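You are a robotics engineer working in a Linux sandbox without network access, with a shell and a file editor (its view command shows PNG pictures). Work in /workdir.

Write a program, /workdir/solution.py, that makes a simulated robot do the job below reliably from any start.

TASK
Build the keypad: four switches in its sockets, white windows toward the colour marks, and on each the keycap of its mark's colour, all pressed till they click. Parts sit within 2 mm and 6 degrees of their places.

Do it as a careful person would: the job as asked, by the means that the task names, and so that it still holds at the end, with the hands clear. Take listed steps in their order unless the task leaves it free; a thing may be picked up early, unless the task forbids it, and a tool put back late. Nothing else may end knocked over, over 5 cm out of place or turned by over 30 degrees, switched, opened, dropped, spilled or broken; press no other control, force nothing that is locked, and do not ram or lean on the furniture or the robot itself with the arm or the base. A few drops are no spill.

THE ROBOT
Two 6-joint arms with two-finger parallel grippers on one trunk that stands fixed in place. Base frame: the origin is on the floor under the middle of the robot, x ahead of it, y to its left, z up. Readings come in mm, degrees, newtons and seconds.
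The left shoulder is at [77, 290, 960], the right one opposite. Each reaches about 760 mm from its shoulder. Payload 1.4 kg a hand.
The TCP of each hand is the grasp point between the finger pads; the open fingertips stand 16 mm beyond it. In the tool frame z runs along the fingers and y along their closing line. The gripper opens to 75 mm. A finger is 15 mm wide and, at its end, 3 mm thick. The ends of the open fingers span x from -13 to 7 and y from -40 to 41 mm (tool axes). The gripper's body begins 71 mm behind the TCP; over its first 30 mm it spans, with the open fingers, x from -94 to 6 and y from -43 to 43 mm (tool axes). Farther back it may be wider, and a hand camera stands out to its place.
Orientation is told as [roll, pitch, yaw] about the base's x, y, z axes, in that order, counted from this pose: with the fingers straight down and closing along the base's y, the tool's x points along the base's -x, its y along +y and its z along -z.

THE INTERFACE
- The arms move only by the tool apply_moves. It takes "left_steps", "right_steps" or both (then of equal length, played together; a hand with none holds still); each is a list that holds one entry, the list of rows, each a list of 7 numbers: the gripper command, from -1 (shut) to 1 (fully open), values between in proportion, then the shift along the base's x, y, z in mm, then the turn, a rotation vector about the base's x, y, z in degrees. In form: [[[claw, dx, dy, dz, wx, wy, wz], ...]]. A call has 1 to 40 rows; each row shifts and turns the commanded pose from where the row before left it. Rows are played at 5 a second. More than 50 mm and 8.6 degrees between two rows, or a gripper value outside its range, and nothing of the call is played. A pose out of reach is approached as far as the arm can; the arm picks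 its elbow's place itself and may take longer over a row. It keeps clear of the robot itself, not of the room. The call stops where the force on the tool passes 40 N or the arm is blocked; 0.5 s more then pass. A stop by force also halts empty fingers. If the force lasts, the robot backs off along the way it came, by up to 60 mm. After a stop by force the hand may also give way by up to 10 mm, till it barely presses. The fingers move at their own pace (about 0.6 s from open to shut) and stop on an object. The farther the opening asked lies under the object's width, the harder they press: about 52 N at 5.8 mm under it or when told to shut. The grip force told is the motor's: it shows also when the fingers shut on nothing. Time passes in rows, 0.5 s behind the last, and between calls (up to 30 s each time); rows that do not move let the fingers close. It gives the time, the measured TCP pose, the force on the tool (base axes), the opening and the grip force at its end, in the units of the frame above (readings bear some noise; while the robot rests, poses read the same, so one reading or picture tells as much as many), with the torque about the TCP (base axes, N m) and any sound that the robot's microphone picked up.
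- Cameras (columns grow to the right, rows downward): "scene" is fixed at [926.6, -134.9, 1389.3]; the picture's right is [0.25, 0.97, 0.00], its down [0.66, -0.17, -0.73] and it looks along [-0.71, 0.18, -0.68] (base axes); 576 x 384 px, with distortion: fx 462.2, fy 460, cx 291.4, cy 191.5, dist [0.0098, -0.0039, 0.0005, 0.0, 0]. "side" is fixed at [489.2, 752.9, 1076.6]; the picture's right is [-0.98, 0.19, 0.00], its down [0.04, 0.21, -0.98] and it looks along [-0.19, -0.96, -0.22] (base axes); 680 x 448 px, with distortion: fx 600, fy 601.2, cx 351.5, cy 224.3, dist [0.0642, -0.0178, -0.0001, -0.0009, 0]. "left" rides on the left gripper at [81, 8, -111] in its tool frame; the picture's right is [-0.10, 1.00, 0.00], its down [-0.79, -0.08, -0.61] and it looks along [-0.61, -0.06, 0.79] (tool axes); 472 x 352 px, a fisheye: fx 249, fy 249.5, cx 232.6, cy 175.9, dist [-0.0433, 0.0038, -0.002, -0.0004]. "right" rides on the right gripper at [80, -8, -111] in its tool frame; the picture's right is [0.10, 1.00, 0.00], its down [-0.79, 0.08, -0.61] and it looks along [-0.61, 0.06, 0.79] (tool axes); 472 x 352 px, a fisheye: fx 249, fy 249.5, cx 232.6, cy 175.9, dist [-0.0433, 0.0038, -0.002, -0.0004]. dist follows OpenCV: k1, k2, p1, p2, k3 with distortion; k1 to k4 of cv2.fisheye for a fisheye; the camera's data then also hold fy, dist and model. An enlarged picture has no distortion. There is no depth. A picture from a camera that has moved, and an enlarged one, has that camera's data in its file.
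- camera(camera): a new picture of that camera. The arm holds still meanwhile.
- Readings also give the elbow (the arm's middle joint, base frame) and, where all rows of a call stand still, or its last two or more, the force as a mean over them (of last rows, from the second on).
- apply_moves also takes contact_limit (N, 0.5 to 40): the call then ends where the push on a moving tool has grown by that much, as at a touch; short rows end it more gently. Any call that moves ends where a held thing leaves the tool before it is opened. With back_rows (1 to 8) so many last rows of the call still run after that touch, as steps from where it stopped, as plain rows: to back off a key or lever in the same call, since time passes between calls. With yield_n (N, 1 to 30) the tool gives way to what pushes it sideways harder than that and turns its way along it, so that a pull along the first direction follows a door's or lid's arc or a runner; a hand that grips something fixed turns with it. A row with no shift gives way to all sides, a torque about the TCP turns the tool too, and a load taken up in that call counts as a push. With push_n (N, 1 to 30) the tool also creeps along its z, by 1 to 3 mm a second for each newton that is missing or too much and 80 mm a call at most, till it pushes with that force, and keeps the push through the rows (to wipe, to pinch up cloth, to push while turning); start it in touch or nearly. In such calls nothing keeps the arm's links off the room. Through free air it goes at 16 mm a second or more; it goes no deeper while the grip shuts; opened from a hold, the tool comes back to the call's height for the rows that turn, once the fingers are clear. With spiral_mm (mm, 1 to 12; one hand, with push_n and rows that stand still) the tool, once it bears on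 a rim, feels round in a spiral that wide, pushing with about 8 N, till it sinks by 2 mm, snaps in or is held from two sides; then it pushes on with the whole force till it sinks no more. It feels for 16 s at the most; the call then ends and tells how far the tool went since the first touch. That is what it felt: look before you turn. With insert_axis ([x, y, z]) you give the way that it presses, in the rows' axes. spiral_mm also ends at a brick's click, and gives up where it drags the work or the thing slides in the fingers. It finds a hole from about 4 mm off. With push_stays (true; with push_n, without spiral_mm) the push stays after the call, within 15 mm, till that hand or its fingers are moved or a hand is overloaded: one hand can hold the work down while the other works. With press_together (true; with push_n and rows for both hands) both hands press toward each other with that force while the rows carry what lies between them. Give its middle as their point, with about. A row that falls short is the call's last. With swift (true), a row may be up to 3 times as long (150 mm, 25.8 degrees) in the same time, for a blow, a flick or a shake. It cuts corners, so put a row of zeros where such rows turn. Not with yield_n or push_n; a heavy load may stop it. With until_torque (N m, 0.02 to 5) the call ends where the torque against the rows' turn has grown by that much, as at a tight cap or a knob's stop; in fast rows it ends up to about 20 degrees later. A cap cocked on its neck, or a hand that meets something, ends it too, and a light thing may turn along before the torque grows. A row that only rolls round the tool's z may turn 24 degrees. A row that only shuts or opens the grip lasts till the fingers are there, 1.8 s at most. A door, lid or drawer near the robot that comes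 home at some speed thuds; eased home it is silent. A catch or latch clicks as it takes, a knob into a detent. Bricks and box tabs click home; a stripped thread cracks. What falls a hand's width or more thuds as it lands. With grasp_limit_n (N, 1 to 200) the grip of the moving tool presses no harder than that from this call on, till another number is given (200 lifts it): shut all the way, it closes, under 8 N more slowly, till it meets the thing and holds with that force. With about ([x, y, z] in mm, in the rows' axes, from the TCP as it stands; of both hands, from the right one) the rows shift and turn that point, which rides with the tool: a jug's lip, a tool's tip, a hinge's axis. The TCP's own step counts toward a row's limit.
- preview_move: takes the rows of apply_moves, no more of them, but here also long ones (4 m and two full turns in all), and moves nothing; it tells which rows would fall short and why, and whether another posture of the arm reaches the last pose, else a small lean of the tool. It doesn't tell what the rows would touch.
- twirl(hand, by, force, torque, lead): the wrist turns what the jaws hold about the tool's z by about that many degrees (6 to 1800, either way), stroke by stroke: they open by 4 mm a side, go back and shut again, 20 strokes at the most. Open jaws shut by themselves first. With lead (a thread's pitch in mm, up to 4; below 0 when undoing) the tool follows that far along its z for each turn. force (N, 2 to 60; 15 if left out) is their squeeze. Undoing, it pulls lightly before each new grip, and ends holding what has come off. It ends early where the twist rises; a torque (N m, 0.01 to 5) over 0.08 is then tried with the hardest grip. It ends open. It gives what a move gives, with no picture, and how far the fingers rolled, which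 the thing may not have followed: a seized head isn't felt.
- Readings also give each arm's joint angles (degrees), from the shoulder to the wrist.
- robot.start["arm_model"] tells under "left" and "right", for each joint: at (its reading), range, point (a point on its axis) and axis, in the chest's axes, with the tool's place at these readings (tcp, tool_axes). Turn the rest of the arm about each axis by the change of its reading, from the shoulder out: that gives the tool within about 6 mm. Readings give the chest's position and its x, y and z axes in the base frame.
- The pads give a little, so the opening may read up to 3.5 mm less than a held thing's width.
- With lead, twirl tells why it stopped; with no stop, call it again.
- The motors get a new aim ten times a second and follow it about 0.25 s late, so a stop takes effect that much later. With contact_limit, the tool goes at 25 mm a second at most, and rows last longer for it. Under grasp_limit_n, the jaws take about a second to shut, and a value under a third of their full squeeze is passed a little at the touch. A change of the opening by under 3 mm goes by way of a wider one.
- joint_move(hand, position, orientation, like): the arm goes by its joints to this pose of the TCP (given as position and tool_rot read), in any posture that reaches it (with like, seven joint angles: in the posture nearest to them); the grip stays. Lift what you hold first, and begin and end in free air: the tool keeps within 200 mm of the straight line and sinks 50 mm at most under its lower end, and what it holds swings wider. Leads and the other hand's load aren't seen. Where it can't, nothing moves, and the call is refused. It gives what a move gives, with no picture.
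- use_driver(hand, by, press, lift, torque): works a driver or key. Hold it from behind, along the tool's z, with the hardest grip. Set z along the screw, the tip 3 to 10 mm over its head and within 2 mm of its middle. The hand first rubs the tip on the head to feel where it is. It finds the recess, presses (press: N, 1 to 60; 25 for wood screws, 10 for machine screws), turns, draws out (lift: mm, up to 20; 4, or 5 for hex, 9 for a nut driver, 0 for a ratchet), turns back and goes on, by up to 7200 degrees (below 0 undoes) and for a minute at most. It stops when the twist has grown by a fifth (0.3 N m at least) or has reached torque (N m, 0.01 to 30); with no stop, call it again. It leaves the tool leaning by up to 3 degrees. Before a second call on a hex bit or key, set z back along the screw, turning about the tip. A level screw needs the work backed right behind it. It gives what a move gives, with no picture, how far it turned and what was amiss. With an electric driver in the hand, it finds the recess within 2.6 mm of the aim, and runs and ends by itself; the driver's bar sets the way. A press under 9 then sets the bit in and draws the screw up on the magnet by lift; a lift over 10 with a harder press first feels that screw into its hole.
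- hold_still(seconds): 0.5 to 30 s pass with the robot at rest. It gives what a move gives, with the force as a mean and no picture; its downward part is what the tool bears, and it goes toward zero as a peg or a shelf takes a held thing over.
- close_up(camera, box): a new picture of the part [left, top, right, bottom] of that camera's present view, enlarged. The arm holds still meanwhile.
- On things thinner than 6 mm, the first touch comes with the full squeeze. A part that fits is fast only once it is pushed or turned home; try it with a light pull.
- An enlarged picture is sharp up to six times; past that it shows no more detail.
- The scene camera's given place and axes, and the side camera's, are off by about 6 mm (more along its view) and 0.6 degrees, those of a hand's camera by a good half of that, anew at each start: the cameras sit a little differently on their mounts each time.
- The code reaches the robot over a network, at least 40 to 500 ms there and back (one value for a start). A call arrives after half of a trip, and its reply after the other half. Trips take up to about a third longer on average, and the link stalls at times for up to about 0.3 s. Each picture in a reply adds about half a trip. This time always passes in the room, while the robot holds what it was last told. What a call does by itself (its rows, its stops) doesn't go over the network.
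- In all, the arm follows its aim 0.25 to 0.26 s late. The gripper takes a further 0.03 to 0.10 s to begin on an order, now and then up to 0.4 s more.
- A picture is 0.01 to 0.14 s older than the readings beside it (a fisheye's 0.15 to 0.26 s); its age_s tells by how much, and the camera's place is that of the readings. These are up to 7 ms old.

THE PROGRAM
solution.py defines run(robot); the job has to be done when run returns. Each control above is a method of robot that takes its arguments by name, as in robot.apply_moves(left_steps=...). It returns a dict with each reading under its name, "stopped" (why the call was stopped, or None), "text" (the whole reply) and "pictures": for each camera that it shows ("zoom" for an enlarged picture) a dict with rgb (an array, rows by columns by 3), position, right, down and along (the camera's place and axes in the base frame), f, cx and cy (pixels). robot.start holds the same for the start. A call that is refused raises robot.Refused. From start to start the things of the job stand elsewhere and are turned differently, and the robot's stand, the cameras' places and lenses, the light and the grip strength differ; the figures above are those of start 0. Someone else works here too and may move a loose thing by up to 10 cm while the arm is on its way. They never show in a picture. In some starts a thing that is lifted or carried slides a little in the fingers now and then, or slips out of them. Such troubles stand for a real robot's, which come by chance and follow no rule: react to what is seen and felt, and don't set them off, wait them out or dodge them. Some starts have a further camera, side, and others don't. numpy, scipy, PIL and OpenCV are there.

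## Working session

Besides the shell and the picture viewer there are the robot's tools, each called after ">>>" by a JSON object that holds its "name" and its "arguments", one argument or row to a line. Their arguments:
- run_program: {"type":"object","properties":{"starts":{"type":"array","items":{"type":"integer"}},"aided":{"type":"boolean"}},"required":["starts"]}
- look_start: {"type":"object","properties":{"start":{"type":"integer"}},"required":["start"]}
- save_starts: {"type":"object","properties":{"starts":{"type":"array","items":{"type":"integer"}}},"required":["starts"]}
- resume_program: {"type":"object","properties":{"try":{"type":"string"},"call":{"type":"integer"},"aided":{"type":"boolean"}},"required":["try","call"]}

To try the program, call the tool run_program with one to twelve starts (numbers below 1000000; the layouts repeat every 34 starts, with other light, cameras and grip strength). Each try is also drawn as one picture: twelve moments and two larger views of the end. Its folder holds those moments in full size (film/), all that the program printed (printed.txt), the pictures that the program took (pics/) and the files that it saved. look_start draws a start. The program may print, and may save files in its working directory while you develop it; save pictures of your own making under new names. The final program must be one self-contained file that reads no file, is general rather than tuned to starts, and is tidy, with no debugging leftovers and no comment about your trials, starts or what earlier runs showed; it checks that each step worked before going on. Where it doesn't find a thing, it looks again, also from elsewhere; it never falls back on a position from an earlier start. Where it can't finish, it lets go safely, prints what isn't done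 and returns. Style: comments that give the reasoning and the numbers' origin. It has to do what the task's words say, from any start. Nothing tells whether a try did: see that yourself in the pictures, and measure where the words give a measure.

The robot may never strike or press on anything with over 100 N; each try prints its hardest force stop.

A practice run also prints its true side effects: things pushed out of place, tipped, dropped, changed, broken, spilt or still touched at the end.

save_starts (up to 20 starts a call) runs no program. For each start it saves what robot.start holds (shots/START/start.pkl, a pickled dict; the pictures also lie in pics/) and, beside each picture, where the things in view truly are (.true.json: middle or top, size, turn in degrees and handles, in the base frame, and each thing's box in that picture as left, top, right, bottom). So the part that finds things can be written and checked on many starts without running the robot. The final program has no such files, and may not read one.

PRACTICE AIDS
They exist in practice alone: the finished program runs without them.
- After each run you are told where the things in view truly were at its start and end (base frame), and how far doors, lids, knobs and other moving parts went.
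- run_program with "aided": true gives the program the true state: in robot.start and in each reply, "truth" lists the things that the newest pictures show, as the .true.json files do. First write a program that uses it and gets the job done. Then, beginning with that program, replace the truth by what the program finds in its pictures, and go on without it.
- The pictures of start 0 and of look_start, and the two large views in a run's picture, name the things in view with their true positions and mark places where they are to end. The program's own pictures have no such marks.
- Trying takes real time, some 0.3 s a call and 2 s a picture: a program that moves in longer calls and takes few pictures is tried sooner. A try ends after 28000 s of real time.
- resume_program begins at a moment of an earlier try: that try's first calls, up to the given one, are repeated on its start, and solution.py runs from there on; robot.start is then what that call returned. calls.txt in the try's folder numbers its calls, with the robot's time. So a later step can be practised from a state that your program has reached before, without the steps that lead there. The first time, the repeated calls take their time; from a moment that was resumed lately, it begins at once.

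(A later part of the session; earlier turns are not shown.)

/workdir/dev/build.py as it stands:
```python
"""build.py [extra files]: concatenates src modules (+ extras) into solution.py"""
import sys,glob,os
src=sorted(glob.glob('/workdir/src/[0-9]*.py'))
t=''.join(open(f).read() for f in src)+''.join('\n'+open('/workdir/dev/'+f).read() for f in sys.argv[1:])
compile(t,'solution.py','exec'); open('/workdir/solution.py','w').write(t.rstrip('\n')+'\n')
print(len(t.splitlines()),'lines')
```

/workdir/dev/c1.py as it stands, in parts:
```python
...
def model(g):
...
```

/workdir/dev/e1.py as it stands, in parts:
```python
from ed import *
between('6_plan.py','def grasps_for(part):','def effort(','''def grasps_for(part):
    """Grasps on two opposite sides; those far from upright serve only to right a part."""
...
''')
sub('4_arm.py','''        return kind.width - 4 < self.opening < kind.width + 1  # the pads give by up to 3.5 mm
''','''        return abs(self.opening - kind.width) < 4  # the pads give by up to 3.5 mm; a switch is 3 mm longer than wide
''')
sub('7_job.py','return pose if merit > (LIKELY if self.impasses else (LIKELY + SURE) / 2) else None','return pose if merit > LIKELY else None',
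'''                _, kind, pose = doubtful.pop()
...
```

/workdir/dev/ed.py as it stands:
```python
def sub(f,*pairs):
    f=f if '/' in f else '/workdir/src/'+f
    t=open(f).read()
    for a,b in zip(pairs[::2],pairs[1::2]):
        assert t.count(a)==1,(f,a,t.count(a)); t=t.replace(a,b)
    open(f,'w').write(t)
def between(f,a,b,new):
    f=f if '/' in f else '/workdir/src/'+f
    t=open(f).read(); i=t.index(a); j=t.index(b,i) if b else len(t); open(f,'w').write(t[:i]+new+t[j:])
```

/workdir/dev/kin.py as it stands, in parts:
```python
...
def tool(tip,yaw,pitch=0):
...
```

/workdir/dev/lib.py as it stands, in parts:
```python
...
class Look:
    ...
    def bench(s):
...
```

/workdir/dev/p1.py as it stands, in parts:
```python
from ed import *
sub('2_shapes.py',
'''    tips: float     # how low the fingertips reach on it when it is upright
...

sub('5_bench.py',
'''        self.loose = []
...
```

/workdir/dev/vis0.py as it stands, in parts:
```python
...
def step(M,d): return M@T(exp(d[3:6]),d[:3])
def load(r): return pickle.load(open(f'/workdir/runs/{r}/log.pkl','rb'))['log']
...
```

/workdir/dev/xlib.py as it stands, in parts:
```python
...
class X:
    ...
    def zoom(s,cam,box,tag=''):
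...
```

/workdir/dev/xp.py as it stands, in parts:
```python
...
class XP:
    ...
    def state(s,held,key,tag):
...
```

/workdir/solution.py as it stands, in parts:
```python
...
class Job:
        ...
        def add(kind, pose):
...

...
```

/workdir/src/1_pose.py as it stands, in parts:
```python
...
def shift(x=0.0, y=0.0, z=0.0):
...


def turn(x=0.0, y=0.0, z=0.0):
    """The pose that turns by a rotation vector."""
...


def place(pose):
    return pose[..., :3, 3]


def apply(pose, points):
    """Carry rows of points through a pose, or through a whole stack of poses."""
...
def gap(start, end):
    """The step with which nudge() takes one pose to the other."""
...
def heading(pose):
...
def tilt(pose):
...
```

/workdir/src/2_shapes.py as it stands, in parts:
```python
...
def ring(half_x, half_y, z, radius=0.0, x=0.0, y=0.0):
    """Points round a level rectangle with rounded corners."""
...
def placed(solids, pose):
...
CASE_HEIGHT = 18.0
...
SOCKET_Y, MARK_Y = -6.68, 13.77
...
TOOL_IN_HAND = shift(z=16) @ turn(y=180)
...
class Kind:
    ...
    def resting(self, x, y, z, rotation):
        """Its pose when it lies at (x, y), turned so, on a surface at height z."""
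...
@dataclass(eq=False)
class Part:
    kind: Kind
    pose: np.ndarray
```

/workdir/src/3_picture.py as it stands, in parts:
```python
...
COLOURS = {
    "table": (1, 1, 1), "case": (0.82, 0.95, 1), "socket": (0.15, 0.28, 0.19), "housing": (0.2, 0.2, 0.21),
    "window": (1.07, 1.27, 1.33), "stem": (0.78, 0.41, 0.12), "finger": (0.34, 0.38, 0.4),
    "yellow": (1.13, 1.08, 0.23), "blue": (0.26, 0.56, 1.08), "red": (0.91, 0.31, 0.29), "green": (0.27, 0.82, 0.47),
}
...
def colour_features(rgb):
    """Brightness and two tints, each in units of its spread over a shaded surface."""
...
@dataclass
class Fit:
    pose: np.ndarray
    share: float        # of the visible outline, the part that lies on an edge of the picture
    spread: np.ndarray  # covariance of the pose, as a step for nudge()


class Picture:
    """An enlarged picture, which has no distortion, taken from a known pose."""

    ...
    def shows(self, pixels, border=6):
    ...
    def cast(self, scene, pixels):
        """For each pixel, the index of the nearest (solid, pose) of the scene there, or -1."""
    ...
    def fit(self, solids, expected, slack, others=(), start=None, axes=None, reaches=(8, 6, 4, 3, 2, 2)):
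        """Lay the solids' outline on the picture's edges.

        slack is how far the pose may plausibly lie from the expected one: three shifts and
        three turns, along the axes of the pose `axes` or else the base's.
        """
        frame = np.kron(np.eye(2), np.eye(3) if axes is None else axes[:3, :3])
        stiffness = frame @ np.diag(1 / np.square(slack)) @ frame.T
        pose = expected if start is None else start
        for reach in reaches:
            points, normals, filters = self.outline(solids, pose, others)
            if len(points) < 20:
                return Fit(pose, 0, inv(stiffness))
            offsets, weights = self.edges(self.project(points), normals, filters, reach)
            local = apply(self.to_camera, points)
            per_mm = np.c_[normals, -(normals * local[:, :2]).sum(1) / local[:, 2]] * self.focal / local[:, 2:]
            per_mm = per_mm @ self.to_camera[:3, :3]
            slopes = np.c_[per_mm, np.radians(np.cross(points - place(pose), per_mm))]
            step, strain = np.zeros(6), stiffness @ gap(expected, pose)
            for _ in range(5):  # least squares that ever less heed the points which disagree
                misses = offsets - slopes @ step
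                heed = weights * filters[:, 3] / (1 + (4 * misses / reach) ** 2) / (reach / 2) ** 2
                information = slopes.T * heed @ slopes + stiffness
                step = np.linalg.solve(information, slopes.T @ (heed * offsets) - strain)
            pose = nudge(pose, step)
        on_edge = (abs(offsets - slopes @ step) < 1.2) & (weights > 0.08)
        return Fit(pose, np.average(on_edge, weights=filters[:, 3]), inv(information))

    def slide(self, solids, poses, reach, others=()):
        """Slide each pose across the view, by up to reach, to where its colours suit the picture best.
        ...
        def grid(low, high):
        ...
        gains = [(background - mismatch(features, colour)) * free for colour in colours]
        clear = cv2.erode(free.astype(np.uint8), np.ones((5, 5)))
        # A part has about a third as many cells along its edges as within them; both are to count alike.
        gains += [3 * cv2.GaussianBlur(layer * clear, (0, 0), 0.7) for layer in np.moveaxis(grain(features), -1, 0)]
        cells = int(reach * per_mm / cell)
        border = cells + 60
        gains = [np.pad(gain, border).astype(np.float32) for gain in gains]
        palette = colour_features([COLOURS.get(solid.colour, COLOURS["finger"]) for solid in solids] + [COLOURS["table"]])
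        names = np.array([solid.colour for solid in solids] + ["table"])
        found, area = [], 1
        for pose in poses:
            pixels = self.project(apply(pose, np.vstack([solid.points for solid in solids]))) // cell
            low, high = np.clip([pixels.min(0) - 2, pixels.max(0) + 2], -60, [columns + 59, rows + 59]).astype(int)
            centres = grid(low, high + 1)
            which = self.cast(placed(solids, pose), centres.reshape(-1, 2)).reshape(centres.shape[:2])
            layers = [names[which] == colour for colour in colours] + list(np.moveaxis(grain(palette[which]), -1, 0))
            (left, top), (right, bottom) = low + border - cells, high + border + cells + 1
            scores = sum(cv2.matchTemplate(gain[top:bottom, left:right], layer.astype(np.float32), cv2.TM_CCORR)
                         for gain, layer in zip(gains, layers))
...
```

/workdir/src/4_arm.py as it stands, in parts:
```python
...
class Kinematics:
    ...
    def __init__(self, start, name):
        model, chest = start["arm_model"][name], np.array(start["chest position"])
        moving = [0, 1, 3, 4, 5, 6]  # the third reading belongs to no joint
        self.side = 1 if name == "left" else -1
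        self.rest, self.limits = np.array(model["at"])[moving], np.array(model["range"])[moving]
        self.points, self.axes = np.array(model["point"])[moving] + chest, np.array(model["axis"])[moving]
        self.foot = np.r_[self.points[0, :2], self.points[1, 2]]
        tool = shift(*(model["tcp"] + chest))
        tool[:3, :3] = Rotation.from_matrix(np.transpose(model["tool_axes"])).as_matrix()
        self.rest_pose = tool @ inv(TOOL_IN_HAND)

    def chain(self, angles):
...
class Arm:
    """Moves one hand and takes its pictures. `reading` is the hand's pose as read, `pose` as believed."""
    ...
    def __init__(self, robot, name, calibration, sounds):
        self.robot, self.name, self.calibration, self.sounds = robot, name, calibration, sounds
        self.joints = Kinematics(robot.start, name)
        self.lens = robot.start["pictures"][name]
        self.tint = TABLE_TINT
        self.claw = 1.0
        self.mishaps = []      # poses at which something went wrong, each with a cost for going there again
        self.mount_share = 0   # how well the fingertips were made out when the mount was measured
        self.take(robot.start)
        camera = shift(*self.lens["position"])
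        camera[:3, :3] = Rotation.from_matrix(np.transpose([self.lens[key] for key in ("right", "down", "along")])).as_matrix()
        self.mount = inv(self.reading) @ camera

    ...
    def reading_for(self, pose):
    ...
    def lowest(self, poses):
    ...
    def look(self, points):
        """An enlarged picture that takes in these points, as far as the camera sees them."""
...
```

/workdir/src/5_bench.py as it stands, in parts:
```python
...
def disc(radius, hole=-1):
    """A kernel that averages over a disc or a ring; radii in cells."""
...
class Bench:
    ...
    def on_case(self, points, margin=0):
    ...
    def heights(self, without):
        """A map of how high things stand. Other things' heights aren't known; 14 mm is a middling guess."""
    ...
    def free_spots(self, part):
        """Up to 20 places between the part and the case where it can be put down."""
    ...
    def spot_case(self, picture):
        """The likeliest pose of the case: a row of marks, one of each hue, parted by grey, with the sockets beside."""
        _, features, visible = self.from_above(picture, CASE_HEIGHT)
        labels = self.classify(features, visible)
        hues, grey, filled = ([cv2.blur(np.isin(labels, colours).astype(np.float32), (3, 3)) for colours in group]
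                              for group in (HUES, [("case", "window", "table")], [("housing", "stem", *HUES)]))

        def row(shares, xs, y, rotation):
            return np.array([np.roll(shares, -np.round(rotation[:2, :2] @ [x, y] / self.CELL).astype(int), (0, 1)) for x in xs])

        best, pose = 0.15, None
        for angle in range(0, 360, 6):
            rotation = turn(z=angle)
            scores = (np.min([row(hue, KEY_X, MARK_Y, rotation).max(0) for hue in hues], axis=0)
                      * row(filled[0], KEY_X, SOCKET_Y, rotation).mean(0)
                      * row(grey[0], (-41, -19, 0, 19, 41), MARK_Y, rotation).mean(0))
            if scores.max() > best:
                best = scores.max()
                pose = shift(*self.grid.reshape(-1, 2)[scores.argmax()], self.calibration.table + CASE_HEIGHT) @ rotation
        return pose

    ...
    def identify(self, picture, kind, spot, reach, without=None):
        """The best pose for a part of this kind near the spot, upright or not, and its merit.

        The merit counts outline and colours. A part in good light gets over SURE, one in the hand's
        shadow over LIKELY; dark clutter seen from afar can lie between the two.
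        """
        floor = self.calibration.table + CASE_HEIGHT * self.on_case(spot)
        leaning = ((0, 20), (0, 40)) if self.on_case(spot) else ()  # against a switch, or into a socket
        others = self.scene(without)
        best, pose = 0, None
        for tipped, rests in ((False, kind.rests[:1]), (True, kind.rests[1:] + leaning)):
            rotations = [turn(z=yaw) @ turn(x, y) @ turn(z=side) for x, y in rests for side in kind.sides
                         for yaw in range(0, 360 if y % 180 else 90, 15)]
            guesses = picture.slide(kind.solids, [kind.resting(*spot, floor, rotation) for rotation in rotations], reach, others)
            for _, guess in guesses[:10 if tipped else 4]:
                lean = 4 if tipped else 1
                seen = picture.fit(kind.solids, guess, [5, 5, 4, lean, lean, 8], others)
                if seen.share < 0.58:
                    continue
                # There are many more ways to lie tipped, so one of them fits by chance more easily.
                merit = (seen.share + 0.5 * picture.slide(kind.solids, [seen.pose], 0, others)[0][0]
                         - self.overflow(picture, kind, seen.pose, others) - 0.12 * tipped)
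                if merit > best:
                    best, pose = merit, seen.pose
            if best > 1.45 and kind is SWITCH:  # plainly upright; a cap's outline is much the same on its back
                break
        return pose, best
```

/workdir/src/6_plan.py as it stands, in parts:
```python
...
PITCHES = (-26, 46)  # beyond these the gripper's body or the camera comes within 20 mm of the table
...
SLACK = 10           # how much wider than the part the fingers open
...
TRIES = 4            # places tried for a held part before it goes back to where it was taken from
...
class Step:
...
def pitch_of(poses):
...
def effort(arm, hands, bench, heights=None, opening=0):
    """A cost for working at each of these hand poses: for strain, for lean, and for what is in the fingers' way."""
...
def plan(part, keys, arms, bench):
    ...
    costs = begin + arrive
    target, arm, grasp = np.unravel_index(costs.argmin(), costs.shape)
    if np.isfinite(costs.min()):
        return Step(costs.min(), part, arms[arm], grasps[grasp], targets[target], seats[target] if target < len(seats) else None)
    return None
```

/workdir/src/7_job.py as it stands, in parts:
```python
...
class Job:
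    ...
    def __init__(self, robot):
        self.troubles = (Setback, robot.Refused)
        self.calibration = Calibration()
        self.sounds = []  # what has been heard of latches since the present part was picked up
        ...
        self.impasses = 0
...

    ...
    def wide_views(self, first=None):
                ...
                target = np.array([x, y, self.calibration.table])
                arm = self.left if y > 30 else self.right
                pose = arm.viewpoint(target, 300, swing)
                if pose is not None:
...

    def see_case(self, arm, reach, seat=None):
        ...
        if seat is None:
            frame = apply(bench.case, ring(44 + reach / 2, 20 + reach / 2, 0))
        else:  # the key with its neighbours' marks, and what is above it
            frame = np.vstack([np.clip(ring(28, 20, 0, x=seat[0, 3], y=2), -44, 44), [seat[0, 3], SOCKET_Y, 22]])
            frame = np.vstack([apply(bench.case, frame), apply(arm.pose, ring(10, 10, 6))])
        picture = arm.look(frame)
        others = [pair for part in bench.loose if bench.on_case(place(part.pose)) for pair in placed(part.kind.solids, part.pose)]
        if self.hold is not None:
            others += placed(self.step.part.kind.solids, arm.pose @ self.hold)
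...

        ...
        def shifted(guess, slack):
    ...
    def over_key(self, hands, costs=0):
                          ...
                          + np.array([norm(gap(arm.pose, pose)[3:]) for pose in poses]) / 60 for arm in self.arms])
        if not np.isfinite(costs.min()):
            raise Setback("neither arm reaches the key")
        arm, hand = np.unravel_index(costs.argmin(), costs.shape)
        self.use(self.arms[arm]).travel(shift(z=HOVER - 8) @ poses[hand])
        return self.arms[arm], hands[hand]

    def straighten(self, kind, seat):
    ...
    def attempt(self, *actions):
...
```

```bash
cd /workdir; python3 -m pyflakes --version 2>&1 | head -1; awk 'length>120{print FILENAME":"FNR": "length}' src/*.py | wc -l; awk 'length>120{print FILENAME":"FNR":"$0}' src/*.py | sed 's#src/##; s/\.py//'
```

```text
python3.13: No module named pyflakes
27
2_shapes:71:    sections = [(0, -4.6, 5, 2.44, 0.3), (0.4, -5.6, 6.2, 3.09, 1), (1.6, -6, 7.8, 3.34, 1.24), (32, -6, 36, 8.74, 1.24)]
3_picture:157:        plain = np.maximum(purity, 0) + 0.12 * np.tanh(norm(features, axis=-1) / 0.35) ** 2 * np.where(purity < -0.04, 0.6, 1)
3_picture:225:        palette = colour_features([COLOURS.get(solid.colour, COLOURS["finger"]) for solid in solids] + [COLOURS["table"]])
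4_arm:41:        roll = np.arctan2(np.cos(sway) * across[..., 0] + np.sin(sway) * (np.cos(lean) * up[..., 0] - np.sin(lean) * out[..., 0]),
4_arm:113:        surprise[3:] = *gap(turn(z=heading(seen.pose)), seen.pose)[3:5], (heading(seen.pose) - self.state[-1] + 180) % 360 - 180
4_arm:149:        camera[:3, :3] = Rotation.from_matrix(np.transpose([self.lens[key] for key in ("right", "down", "along")])).as_matrix()
4_arm:221:        ends = np.array([self.reading_for(shift(z=max(0, floor - self.lowest(end))) @ end) for end in (self.pose, pose)])
5_bench:53:        return things + [pair for part in self.loose if part is not without for pair in placed(part.kind.solids, part.pose)]
5_bench:74:        bare = visible & (norm(features[..., 1:], axis=-1) < 0.75) & (features[..., 0] > -2.6)  # its tint, even in shadow
5_bench:113:            return np.array([np.roll(shares, -np.round(rotation[:2, :2] @ [x, y] / self.CELL).astype(int), (0, 1)) for x in xs])
5_bench:123:                pose = shift(*self.grid.reshape(-1, 2)[scores.argmax()], self.calibration.table + CASE_HEIGHT) @ rotation
5_bench:137:        scores = cv2.filter2D(blots, -1, disc(8 / self.CELL)) - 2 * cv2.filter2D(blots, -1, disc(21 / self.CELL, 16 / self.CELL))
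5_bench:152:        free = picture.shows(pixels, 1) & (picture.cast(placed(kind.solids, pose) + picture.fingers + others, pixels) < 0)
5_bench:169:            guesses = picture.slide(kind.solids, [kind.resting(*spot, floor, rotation) for rotation in rotations], reach, others)
6_plan:81:    return np.array([shift(*spot) @ rotation for spot in bench.free_spots(part) for rotation in rotations]).reshape(-1, 4, 4)
6_plan:87:    costs = effort(step.arm, places @ inv(hold), bench, bench.heights(part), part.kind.width + SLACK) + tilt(places) / 10
6_plan:94:    seats = np.array([shift(x, SOCKET_Y, kind.seat) @ turn(z=angle) for x in keys for angle in range(0, 360, 90 * len(kind.sides))])
6_plan:104:    apt = (abs(hands[..., :3, 1] @ bench.case[:3, 1]) > 0.9) & (pitch_of(hands) > PITCHES[0]) & (pitch_of(hands) < PITCHES[1])
6_plan:118:        return Step(costs.min(), part, arms[arm], grasps[grasp], targets[target], seats[target] if target < len(seats) else None)
7_job:20:        self.left, self.right = self.arms = [Arm(robot, name, self.calibration, self.sounds) for name in ("left", "right")]
7_job:73:        others = [pair for part in bench.loose if bench.on_case(place(part.pose)) for pair in placed(part.kind.solids, part.pose)]
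7_job:78:            seen = picture.fit(solids, bench.case, [10, 10, 10, 3, 3, 8], others, start, reaches=(16, 12, 8, 6, 4, 3, 2, 2))
7_job:84:        self.case_lost = seen.share < 0.63 and picture.fit(marks, seen.pose, [0.05] * 6, others, reaches=(2,)).share < 0.85
7_job:160:            return [kind for kind in dict.fromkeys(kinds) if kinds.count(kind) > sum(part.kind is kind for part in bench.loose)]
7_job:243:            turned = max((shifted(guess, 4) for _, guess in picture.slide(solids, swings, 6, others)[:4]), key=lambda fit: fit.share)
7_job:421:            seen = picture.fit(kind.solids, shift(z=0.5) @ home, [0.7, 0.7, 2, 2, 2, 3], others, reaches=(12, 8, 6, 4, 3, 2, 2))
7_job:548:        while setbacks < self.SETBACKS and self.impasses < self.IMPASSES and not self.attempt(self.clear_hands, self.build):
```

```bash
cd /workdir/dev; cp -r ../src ../src_v2; cat > e2.py <<'EOF'
from ed import *
sub('1_pose.py','''def place(pose):''','''def frame(origin, axes):
    """The pose with these x, y and z axes, which may be rounded."""
    pose = shift(*origin)
    pose[:3, :3] = Rotation.from_matrix(np.transpose(axes)).as_matrix()
    return pose


def place(pose):''')
sub('2_shapes.py','''    sections = [(0, -4.6, 5, 2.44, 0.3), (0.4, -5.6, 6.2, 3.09, 1), (1.6, -6, 7.8, 3.34, 1.24), (32, -6, 36, 8.74, 1.24)]
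''','''    sections = [(0, -4.6, 5, 2.44, 0.3), (0.4, -5.6, 6.2, 3.09, 1),
                (1.6, -6, 7.8, 3.34, 1.24), (32, -6, 36, 8.74, 1.24)]
''','''class Part:
    kind: Kind
    pose: np.ndarray
''','''class Part:
    kind: Kind
    pose: np.ndarray

    def shape(self):
        return placed(self.kind.solids, self.pose)
''')
sub('3_picture.py','''        plain = np.maximum(purity, 0) + 0.12 * np.tanh(norm(features, axis=-1) / 0.35) ** 2 * np.where(purity < -0.04, 0.6, 1)
''','''        any_edge = 0.12 * np.tanh(norm(features, axis=-1) / 0.35) ** 2 * np.where(purity < -0.04, 0.6, 1)
        plain = np.maximum(purity, 0) + any_edge
''','''        palette = colour_features([COLOURS.get(solid.colour, COLOURS["finger"]) for solid in solids] + [COLOURS["table"]])
        names = np.array([solid.colour for solid in solids] + ["table"])
''','''        names = np.array([solid.colour for solid in solids] + ["table"])
        palette = colour_features([COLOURS.get(name, COLOURS["finger"]) for name in names])
''','''        frame = np.kron(np.eye(2), np.eye(3) if axes is None else axes[:3, :3])
        stiffness = frame @ np.diag(1 / np.square(slack)) @ frame.T
''','''        basis = np.kron(np.eye(2), np.eye(3) if axes is None else axes[:3, :3])
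        stiffness = basis @ np.diag(1 / np.square(slack)) @ basis.T
''')
sub('4_arm.py','''        tool = shift(*(model["tcp"] + chest))
        tool[:3, :3] = Rotation.from_matrix(np.transpose(model["tool_axes"])).as_matrix()
        self.rest_pose = tool @ inv(TOOL_IN_HAND)
''','''        self.rest_pose = frame(model["tcp"] + chest, model["tool_axes"]) @ inv(TOOL_IN_HAND)
''','''        roll = np.arctan2(np.cos(sway) * across[..., 0] + np.sin(sway) * (np.cos(lean) * up[..., 0] - np.sin(lean) * out[..., 0]),
                          np.cos(lean) * out[..., 0] + np.sin(lean) * up[..., 0])
''','''        forward = np.cos(lean) * out[..., 0] + np.sin(lean) * up[..., 0]
        upward = np.cos(lean) * up[..., 0] - np.sin(lean) * out[..., 0]
        roll = np.arctan2(np.cos(sway) * across[..., 0] + np.sin(sway) * upward, forward)
''','''        surprise[3:] = *gap(turn(z=heading(seen.pose)), seen.pose)[3:5], (heading(seen.pose) - self.state[-1] + 180) % 360 - 180
''','''        surprise[3:5] = gap(turn(z=heading(seen.pose)), seen.pose)[3:5]
        surprise[5] = (heading(seen.pose) - self.state[-1] + 180) % 360 - 180
''','''        camera = shift(*self.lens["position"])
        camera[:3, :3] = Rotation.from_matrix(np.transpose([self.lens[key] for key in ("right", "down", "along")])).as_matrix()
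''','''        camera = frame(self.lens["position"], [self.lens[key] for key in ("right", "down", "along")])
''','''        ends = np.array([self.reading_for(shift(z=max(0, floor - self.lowest(end))) @ end) for end in (self.pose, pose)])
''','''        ends = [shift(z=max(0, floor - self.lowest(end))) @ end for end in (self.pose, pose)]
        ends = np.array([self.reading_for(end) for end in ends])
''')
sub('5_bench.py','''[pair for part in self.loose if part is not without for pair in placed(part.kind.solids, part.pose)]''','''[pair for part in self.loose if part is not without for pair in part.shape()]''',
'''        bare = visible & (norm(features[..., 1:], axis=-1) < 0.75) & (features[..., 0] > -2.6)  # its tint, even in shadow
''','''        # The table is known by its tint, down to 40 % of its brightness in shadow.
        bare = visible & (norm(features[..., 1:], axis=-1) < 0.75) & (features[..., 0] > -2.6)
''','''            return np.array([np.roll(shares, -np.round(rotation[:2, :2] @ [x, y] / self.CELL).astype(int), (0, 1)) for x in xs])
''','''            offsets = [np.round(rotation[:2, :2] @ [x, y] / self.CELL).astype(int) for x in xs]
            return np.array([np.roll(shares, -offset, (0, 1)) for offset in offsets])
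''','''                best = scores.max()
                pose = shift(*self.grid.reshape(-1, 2)[scores.argmax()], self.calibration.table + CASE_HEIGHT) @ rotation
''','''                best, spot = scores.max(), self.grid.reshape(-1, 2)[scores.argmax()]
                pose = shift(*spot, self.calibration.table + CASE_HEIGHT) @ rotation
''','''        scores = cv2.filter2D(blots, -1, disc(8 / self.CELL)) - 2 * cv2.filter2D(blots, -1, disc(21 / self.CELL, 16 / self.CELL))
''','''        # A part fills a disc of its own width, and its colour ends before a ring twice as wide.
        within, around = disc(8 / self.CELL), disc(21 / self.CELL, 16 / self.CELL)
        scores = cv2.filter2D(blots, -1, within) - 2 * cv2.filter2D(blots, -1, around)
''','''        free = picture.shows(pixels, 1) & (picture.cast(placed(kind.solids, pose) + picture.fingers + others, pixels) < 0)
''','''        scene = placed(kind.solids, pose) + picture.fingers + others
        free = picture.shows(pixels, 1) & (picture.cast(scene, pixels) < 0)
''','''            rotations = [turn(z=yaw) @ turn(x, y) @ turn(z=side) for x, y in rests for side in kind.sides
                         for yaw in range(0, 360 if y % 180 else 90, 15)]
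            guesses = picture.slide(kind.solids, [kind.resting(*spot, floor, rotation) for rotation in rotations], reach, others)
            for _, guess in guesses[:10 if tipped else 4]:
''','''            guesses = [kind.resting(*spot, floor, turn(z=yaw) @ turn(x, y) @ turn(z=side)) for x, y in rests
                       for side in kind.sides for yaw in range(0, 360 if y % 180 else 90, 15)]
            for _, guess in picture.slide(kind.solids, guesses, reach, others)[:10 if tipped else 4]:
''')
sub('6_plan.py','''    return np.array([shift(*spot) @ rotation for spot in bench.free_spots(part) for rotation in rotations]).reshape(-1, 4, 4)
''','''    poses = [shift(*spot) @ rotation for spot in bench.free_spots(part) for rotation in rotations]
    return np.array(poses).reshape(-1, 4, 4)
''','''    costs = effort(step.arm, places @ inv(hold), bench, bench.heights(part), part.kind.width + SLACK) + tilt(places) / 10
    return places[costs.argmin()] if np.isfinite(costs).any() and step.tries < TRIES else part.pose @ step.grasp @ hold
''','''    costs = effort(step.arm, places @ inv(hold), bench, bench.heights(part), part.kind.width + SLACK)
    if np.isfinite(costs).any() and step.tries < TRIES:
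        return places[(costs + tilt(places) / 10).argmin()]
    return part.pose @ step.grasp @ hold
''','''    seats = np.array([shift(x, SOCKET_Y, kind.seat) @ turn(z=angle) for x in keys for angle in range(0, 360, 90 * len(kind.sides))])
''','''    angles = range(0, 360, 90 * len(kind.sides))  # a switch has its window toward the marks; a cap fits four ways
    seats = np.array([shift(x, SOCKET_Y, kind.seat) @ turn(z=angle) for x in keys for angle in angles])
''','''    apt = (abs(hands[..., :3, 1] @ bench.case[:3, 1]) > 0.9) & (pitch_of(hands) > PITCHES[0]) & (pitch_of(hands) < PITCHES[1])
''','''    across = abs(hands[..., :3, 1] @ bench.case[:3, 1]) > 0.9
    apt = across & (pitch_of(hands) > PITCHES[0]) & (pitch_of(hands) < PITCHES[1])
''','''    target, arm, grasp = np.unravel_index(costs.argmin(), costs.shape)
    if np.isfinite(costs.min()):
        return Step(costs.min(), part, arms[arm], grasps[grasp], targets[target], seats[target] if target < len(seats) else None)
    return None
''','''    if not np.isfinite(costs.min()):
        return None
    target, arm, grasp = np.unravel_index(costs.argmin(), costs.shape)
    seat = seats[target] if target < len(seats) else None
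    return Step(costs.min(), part, arms[arm], grasps[grasp], targets[target], seat)
''')
sub('7_job.py','''        self.left, self.right = self.arms = [Arm(robot, name, self.calibration, self.sounds) for name in ("left", "right")]
''','''        self.arms = [Arm(robot, name, self.calibration, self.sounds) for name in ("left", "right")]
''','''                arm = self.left if y > 30 else self.right
''','''                arm = self.arms[0 if y > 30 else 1]
''','''            frame = apply(bench.case, ring(44 + reach / 2, 20 + reach / 2, 0))
''','''            points = apply(bench.case, ring(44 + reach / 2, 20 + reach / 2, 0))
''','''            frame = np.vstack([np.clip(ring(28, 20, 0, x=seat[0, 3], y=2), -44, 44), [seat[0, 3], SOCKET_Y, 22]])
            frame = np.vstack([apply(bench.case, frame), apply(arm.pose, ring(10, 10, 6))])
        picture = arm.look(frame)
        others = [pair for part in bench.loose if bench.on_case(place(part.pose)) for pair in placed(part.kind.solids, part.pose)]
''','''            points = np.vstack([np.clip(ring(28, 20, 0, x=seat[0, 3], y=2), -44, 44), [seat[0, 3], SOCKET_Y, 22]])
            points = np.vstack([apply(bench.case, points), apply(arm.pose, ring(10, 10, 6))])
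        picture = arm.look(points)
        others = [pair for part in bench.loose if bench.on_case(place(part.pose)) for pair in part.shape()]
''','''            seen = picture.fit(solids, bench.case, [10, 10, 10, 3, 3, 8], others, start, reaches=(16, 12, 8, 6, 4, 3, 2, 2))
''','''            seen = picture.fit(solids, bench.case, [10, 10, 10, 3, 3, 8], others, start,
                               reaches=(16, 12, 8, 6, 4, 3, 2, 2))
''','''        self.case_lost = seen.share < 0.63 and picture.fit(marks, seen.pose, [0.05] * 6, others, reaches=(2,)).share < 0.85
''','''        self.case_lost = (seen.share < 0.63
                          and picture.fit(marks, seen.pose, [0.05] * 6, others, reaches=(2,)).share < 0.85)
''','''            return [kind for kind in dict.fromkeys(kinds) if kinds.count(kind) > sum(part.kind is kind for part in bench.loose)]
''','''            found = [part.kind for part in bench.loose]
            return [kind for kind in dict.fromkeys(kinds) if kinds.count(kind) > found.count(kind)]
''','''            turned = max((shifted(guess, 4) for _, guess in picture.slide(solids, swings, 6, others)[:4]), key=lambda fit: fit.share)
''','''            fits = [shifted(guess, 4) for _, guess in picture.slide(solids, swings, 6, others)[:4]]
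            turned = max(fits, key=lambda fit: fit.share)
''','''            seen = picture.fit(kind.solids, shift(z=0.5) @ home, [0.7, 0.7, 2, 2, 2, 3], others, reaches=(12, 8, 6, 4, 3, 2, 2))
''','''            seen = picture.fit(kind.solids, shift(z=0.5) @ home, [0.7, 0.7, 2, 2, 2, 3], others,
                               reaches=(12, 8, 6, 4, 3, 2, 2))
''','''        while setbacks < self.SETBACKS and self.impasses < self.IMPASSES and not self.attempt(self.clear_hands, self.build):
            setbacks''','''        while setbacks < self.SETBACKS and self.impasses < self.IMPASSES:
            if self.attempt(self.clear_hands, self.build):
                break
            setbacks''',
'''        self.troubles = (Setback, robot.Refused)
''','''        # A picture that shows nothing of use can make a fit's arithmetic fail; that too calls for another try.
        self.troubles = (Setback, robot.Refused, ValueError, cv2.error)
''')
EOF
python3 e2.py; cat > replay.py <<'EOF'
"""replay.py run: feeds a traced run's replies to solution.py and compares the calls"""
import sys,glob,pickle,os,cv2,numpy as np
run=glob.glob('/workdir/runs/%s'%sys.argv[1])[0]; R=pickle.load(open(run+'/rec.pkl','rb'))
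F=sorted(glob.glob(run+'/pics/*zoom.png'),key=lambda f:int(os.path.basename(f).split('_')[0]))
class Off(BaseException): pass
class Robot:
    start=R['start']; n=0; worst=0
    class Refused(Exception): pass
    def __getattr__(s,name):
        def call(**k):
            n,k0,r=R['calls'][s.n]; s.n+=1
            if n!=name or k.keys()!=k0.keys(): raise Off(s.n,n,name)
            for a in k:
                if isinstance(k[a],str): ok=k[a]==k0[a]
                else:
                    ok=np.shape(k[a])==np.shape(k0[a]) and abs(np.array(k[a])-k0[a]).max()<0.05
                    if ok: s.worst=max(s.worst,abs(np.array(k[a])-k0[a]).max())
                if not ok: raise Off(s.n,a,k[a],k0[a])
            if name=='close_up': r['pictures']['zoom']['rgb']=np.ascontiguousarray(cv2.imread(F.pop(0))[:,:,::-1])
            return r
        return call
G={}; exec(compile(open('/workdir/solution.py').read(),'solution.py','exec'),G); r=Robot()
try: G['run'](r); print('same',r.n,len(R['calls']),r.worst)
except Off as e: print('differs',str(e)[:300])
EOF
python3 build.py; awk 'length>120' ../solution.py | wc -l; (python3 replay.py 034_start224 & python3 replay.py 034_start222; wait)
```

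```text
1615 lines
0
Setback: the switch is not in its place
Setback: the blue keycap does not go in
All four switches and keycaps are home.
same 581 581 0
Setback: the switch has shifted in the fingers too far to be seated
Setback: the switch is not where it was
All four switches and keycaps are home.
same 556 556 0
```

```bash
cd /workdir/dev; python3 - <<'EOF'
from ed import *
sub('3_picture.py','''class Fit:
    pose: np.ndarray
    share: float        # of the visible outline, the part that lies on an edge of the picture
''','''class Fit:
    """The share of a true pose is 0.7 to 1 in good light and down to 0.5 in the fingers' shadow.

    By chance, up to about 0.6 of an outline finds some edge; the limits set on shares follow from that.
    """
    pose: np.ndarray
    share: float        # of the visible outline, the part that lies on an edge of the picture
''')
EOF
python3 build.py; python3 - <<'EOF'
import ast,collections
t=ast.parse(open('/workdir/solution.py').read())
loads=collections.Counter(); stores=set()
for n in ast.walk(t):
    if isinstance(n,ast.Name): (loads.update([n.id]) if isinstance(n.ctx,ast.Load) else stores.add(n.id))
    elif isinstance(n,ast.Attribute): (loads.update([n.attr]) if isinstance(n.ctx,ast.Load) else stores.add(n.attr))
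    elif isinstance(n,(ast.FunctionDef,ast.ClassDef)): stores.add(n.name)
    elif isinstance(n,ast.alias): stores.add(n.asname or n.name)
print('never read:',sorted(s for s in stores if not loads[s]))
for f in ast.walk(t):
    if isinstance(f,ast.FunctionDef):
        L={n.id for n in ast.walk(f) if isinstance(n,ast.Name) and isinstance(n.ctx,ast.Load)}
        S={n.id for n in ast.walk(f) if isinstance(n,ast.Name) and isinstance(n.ctx,ast.Store)}|{a.arg for a in f.args.args}
        if S-L-{'_'}: print(f.name,S-L-{'_'})
EOF
python3 build.py rec.py trace.py
```

```text
1619 lines
never read: ['_', '__init__', '__post_init__', 'run']
close_in {'self'}
1720 lines
```

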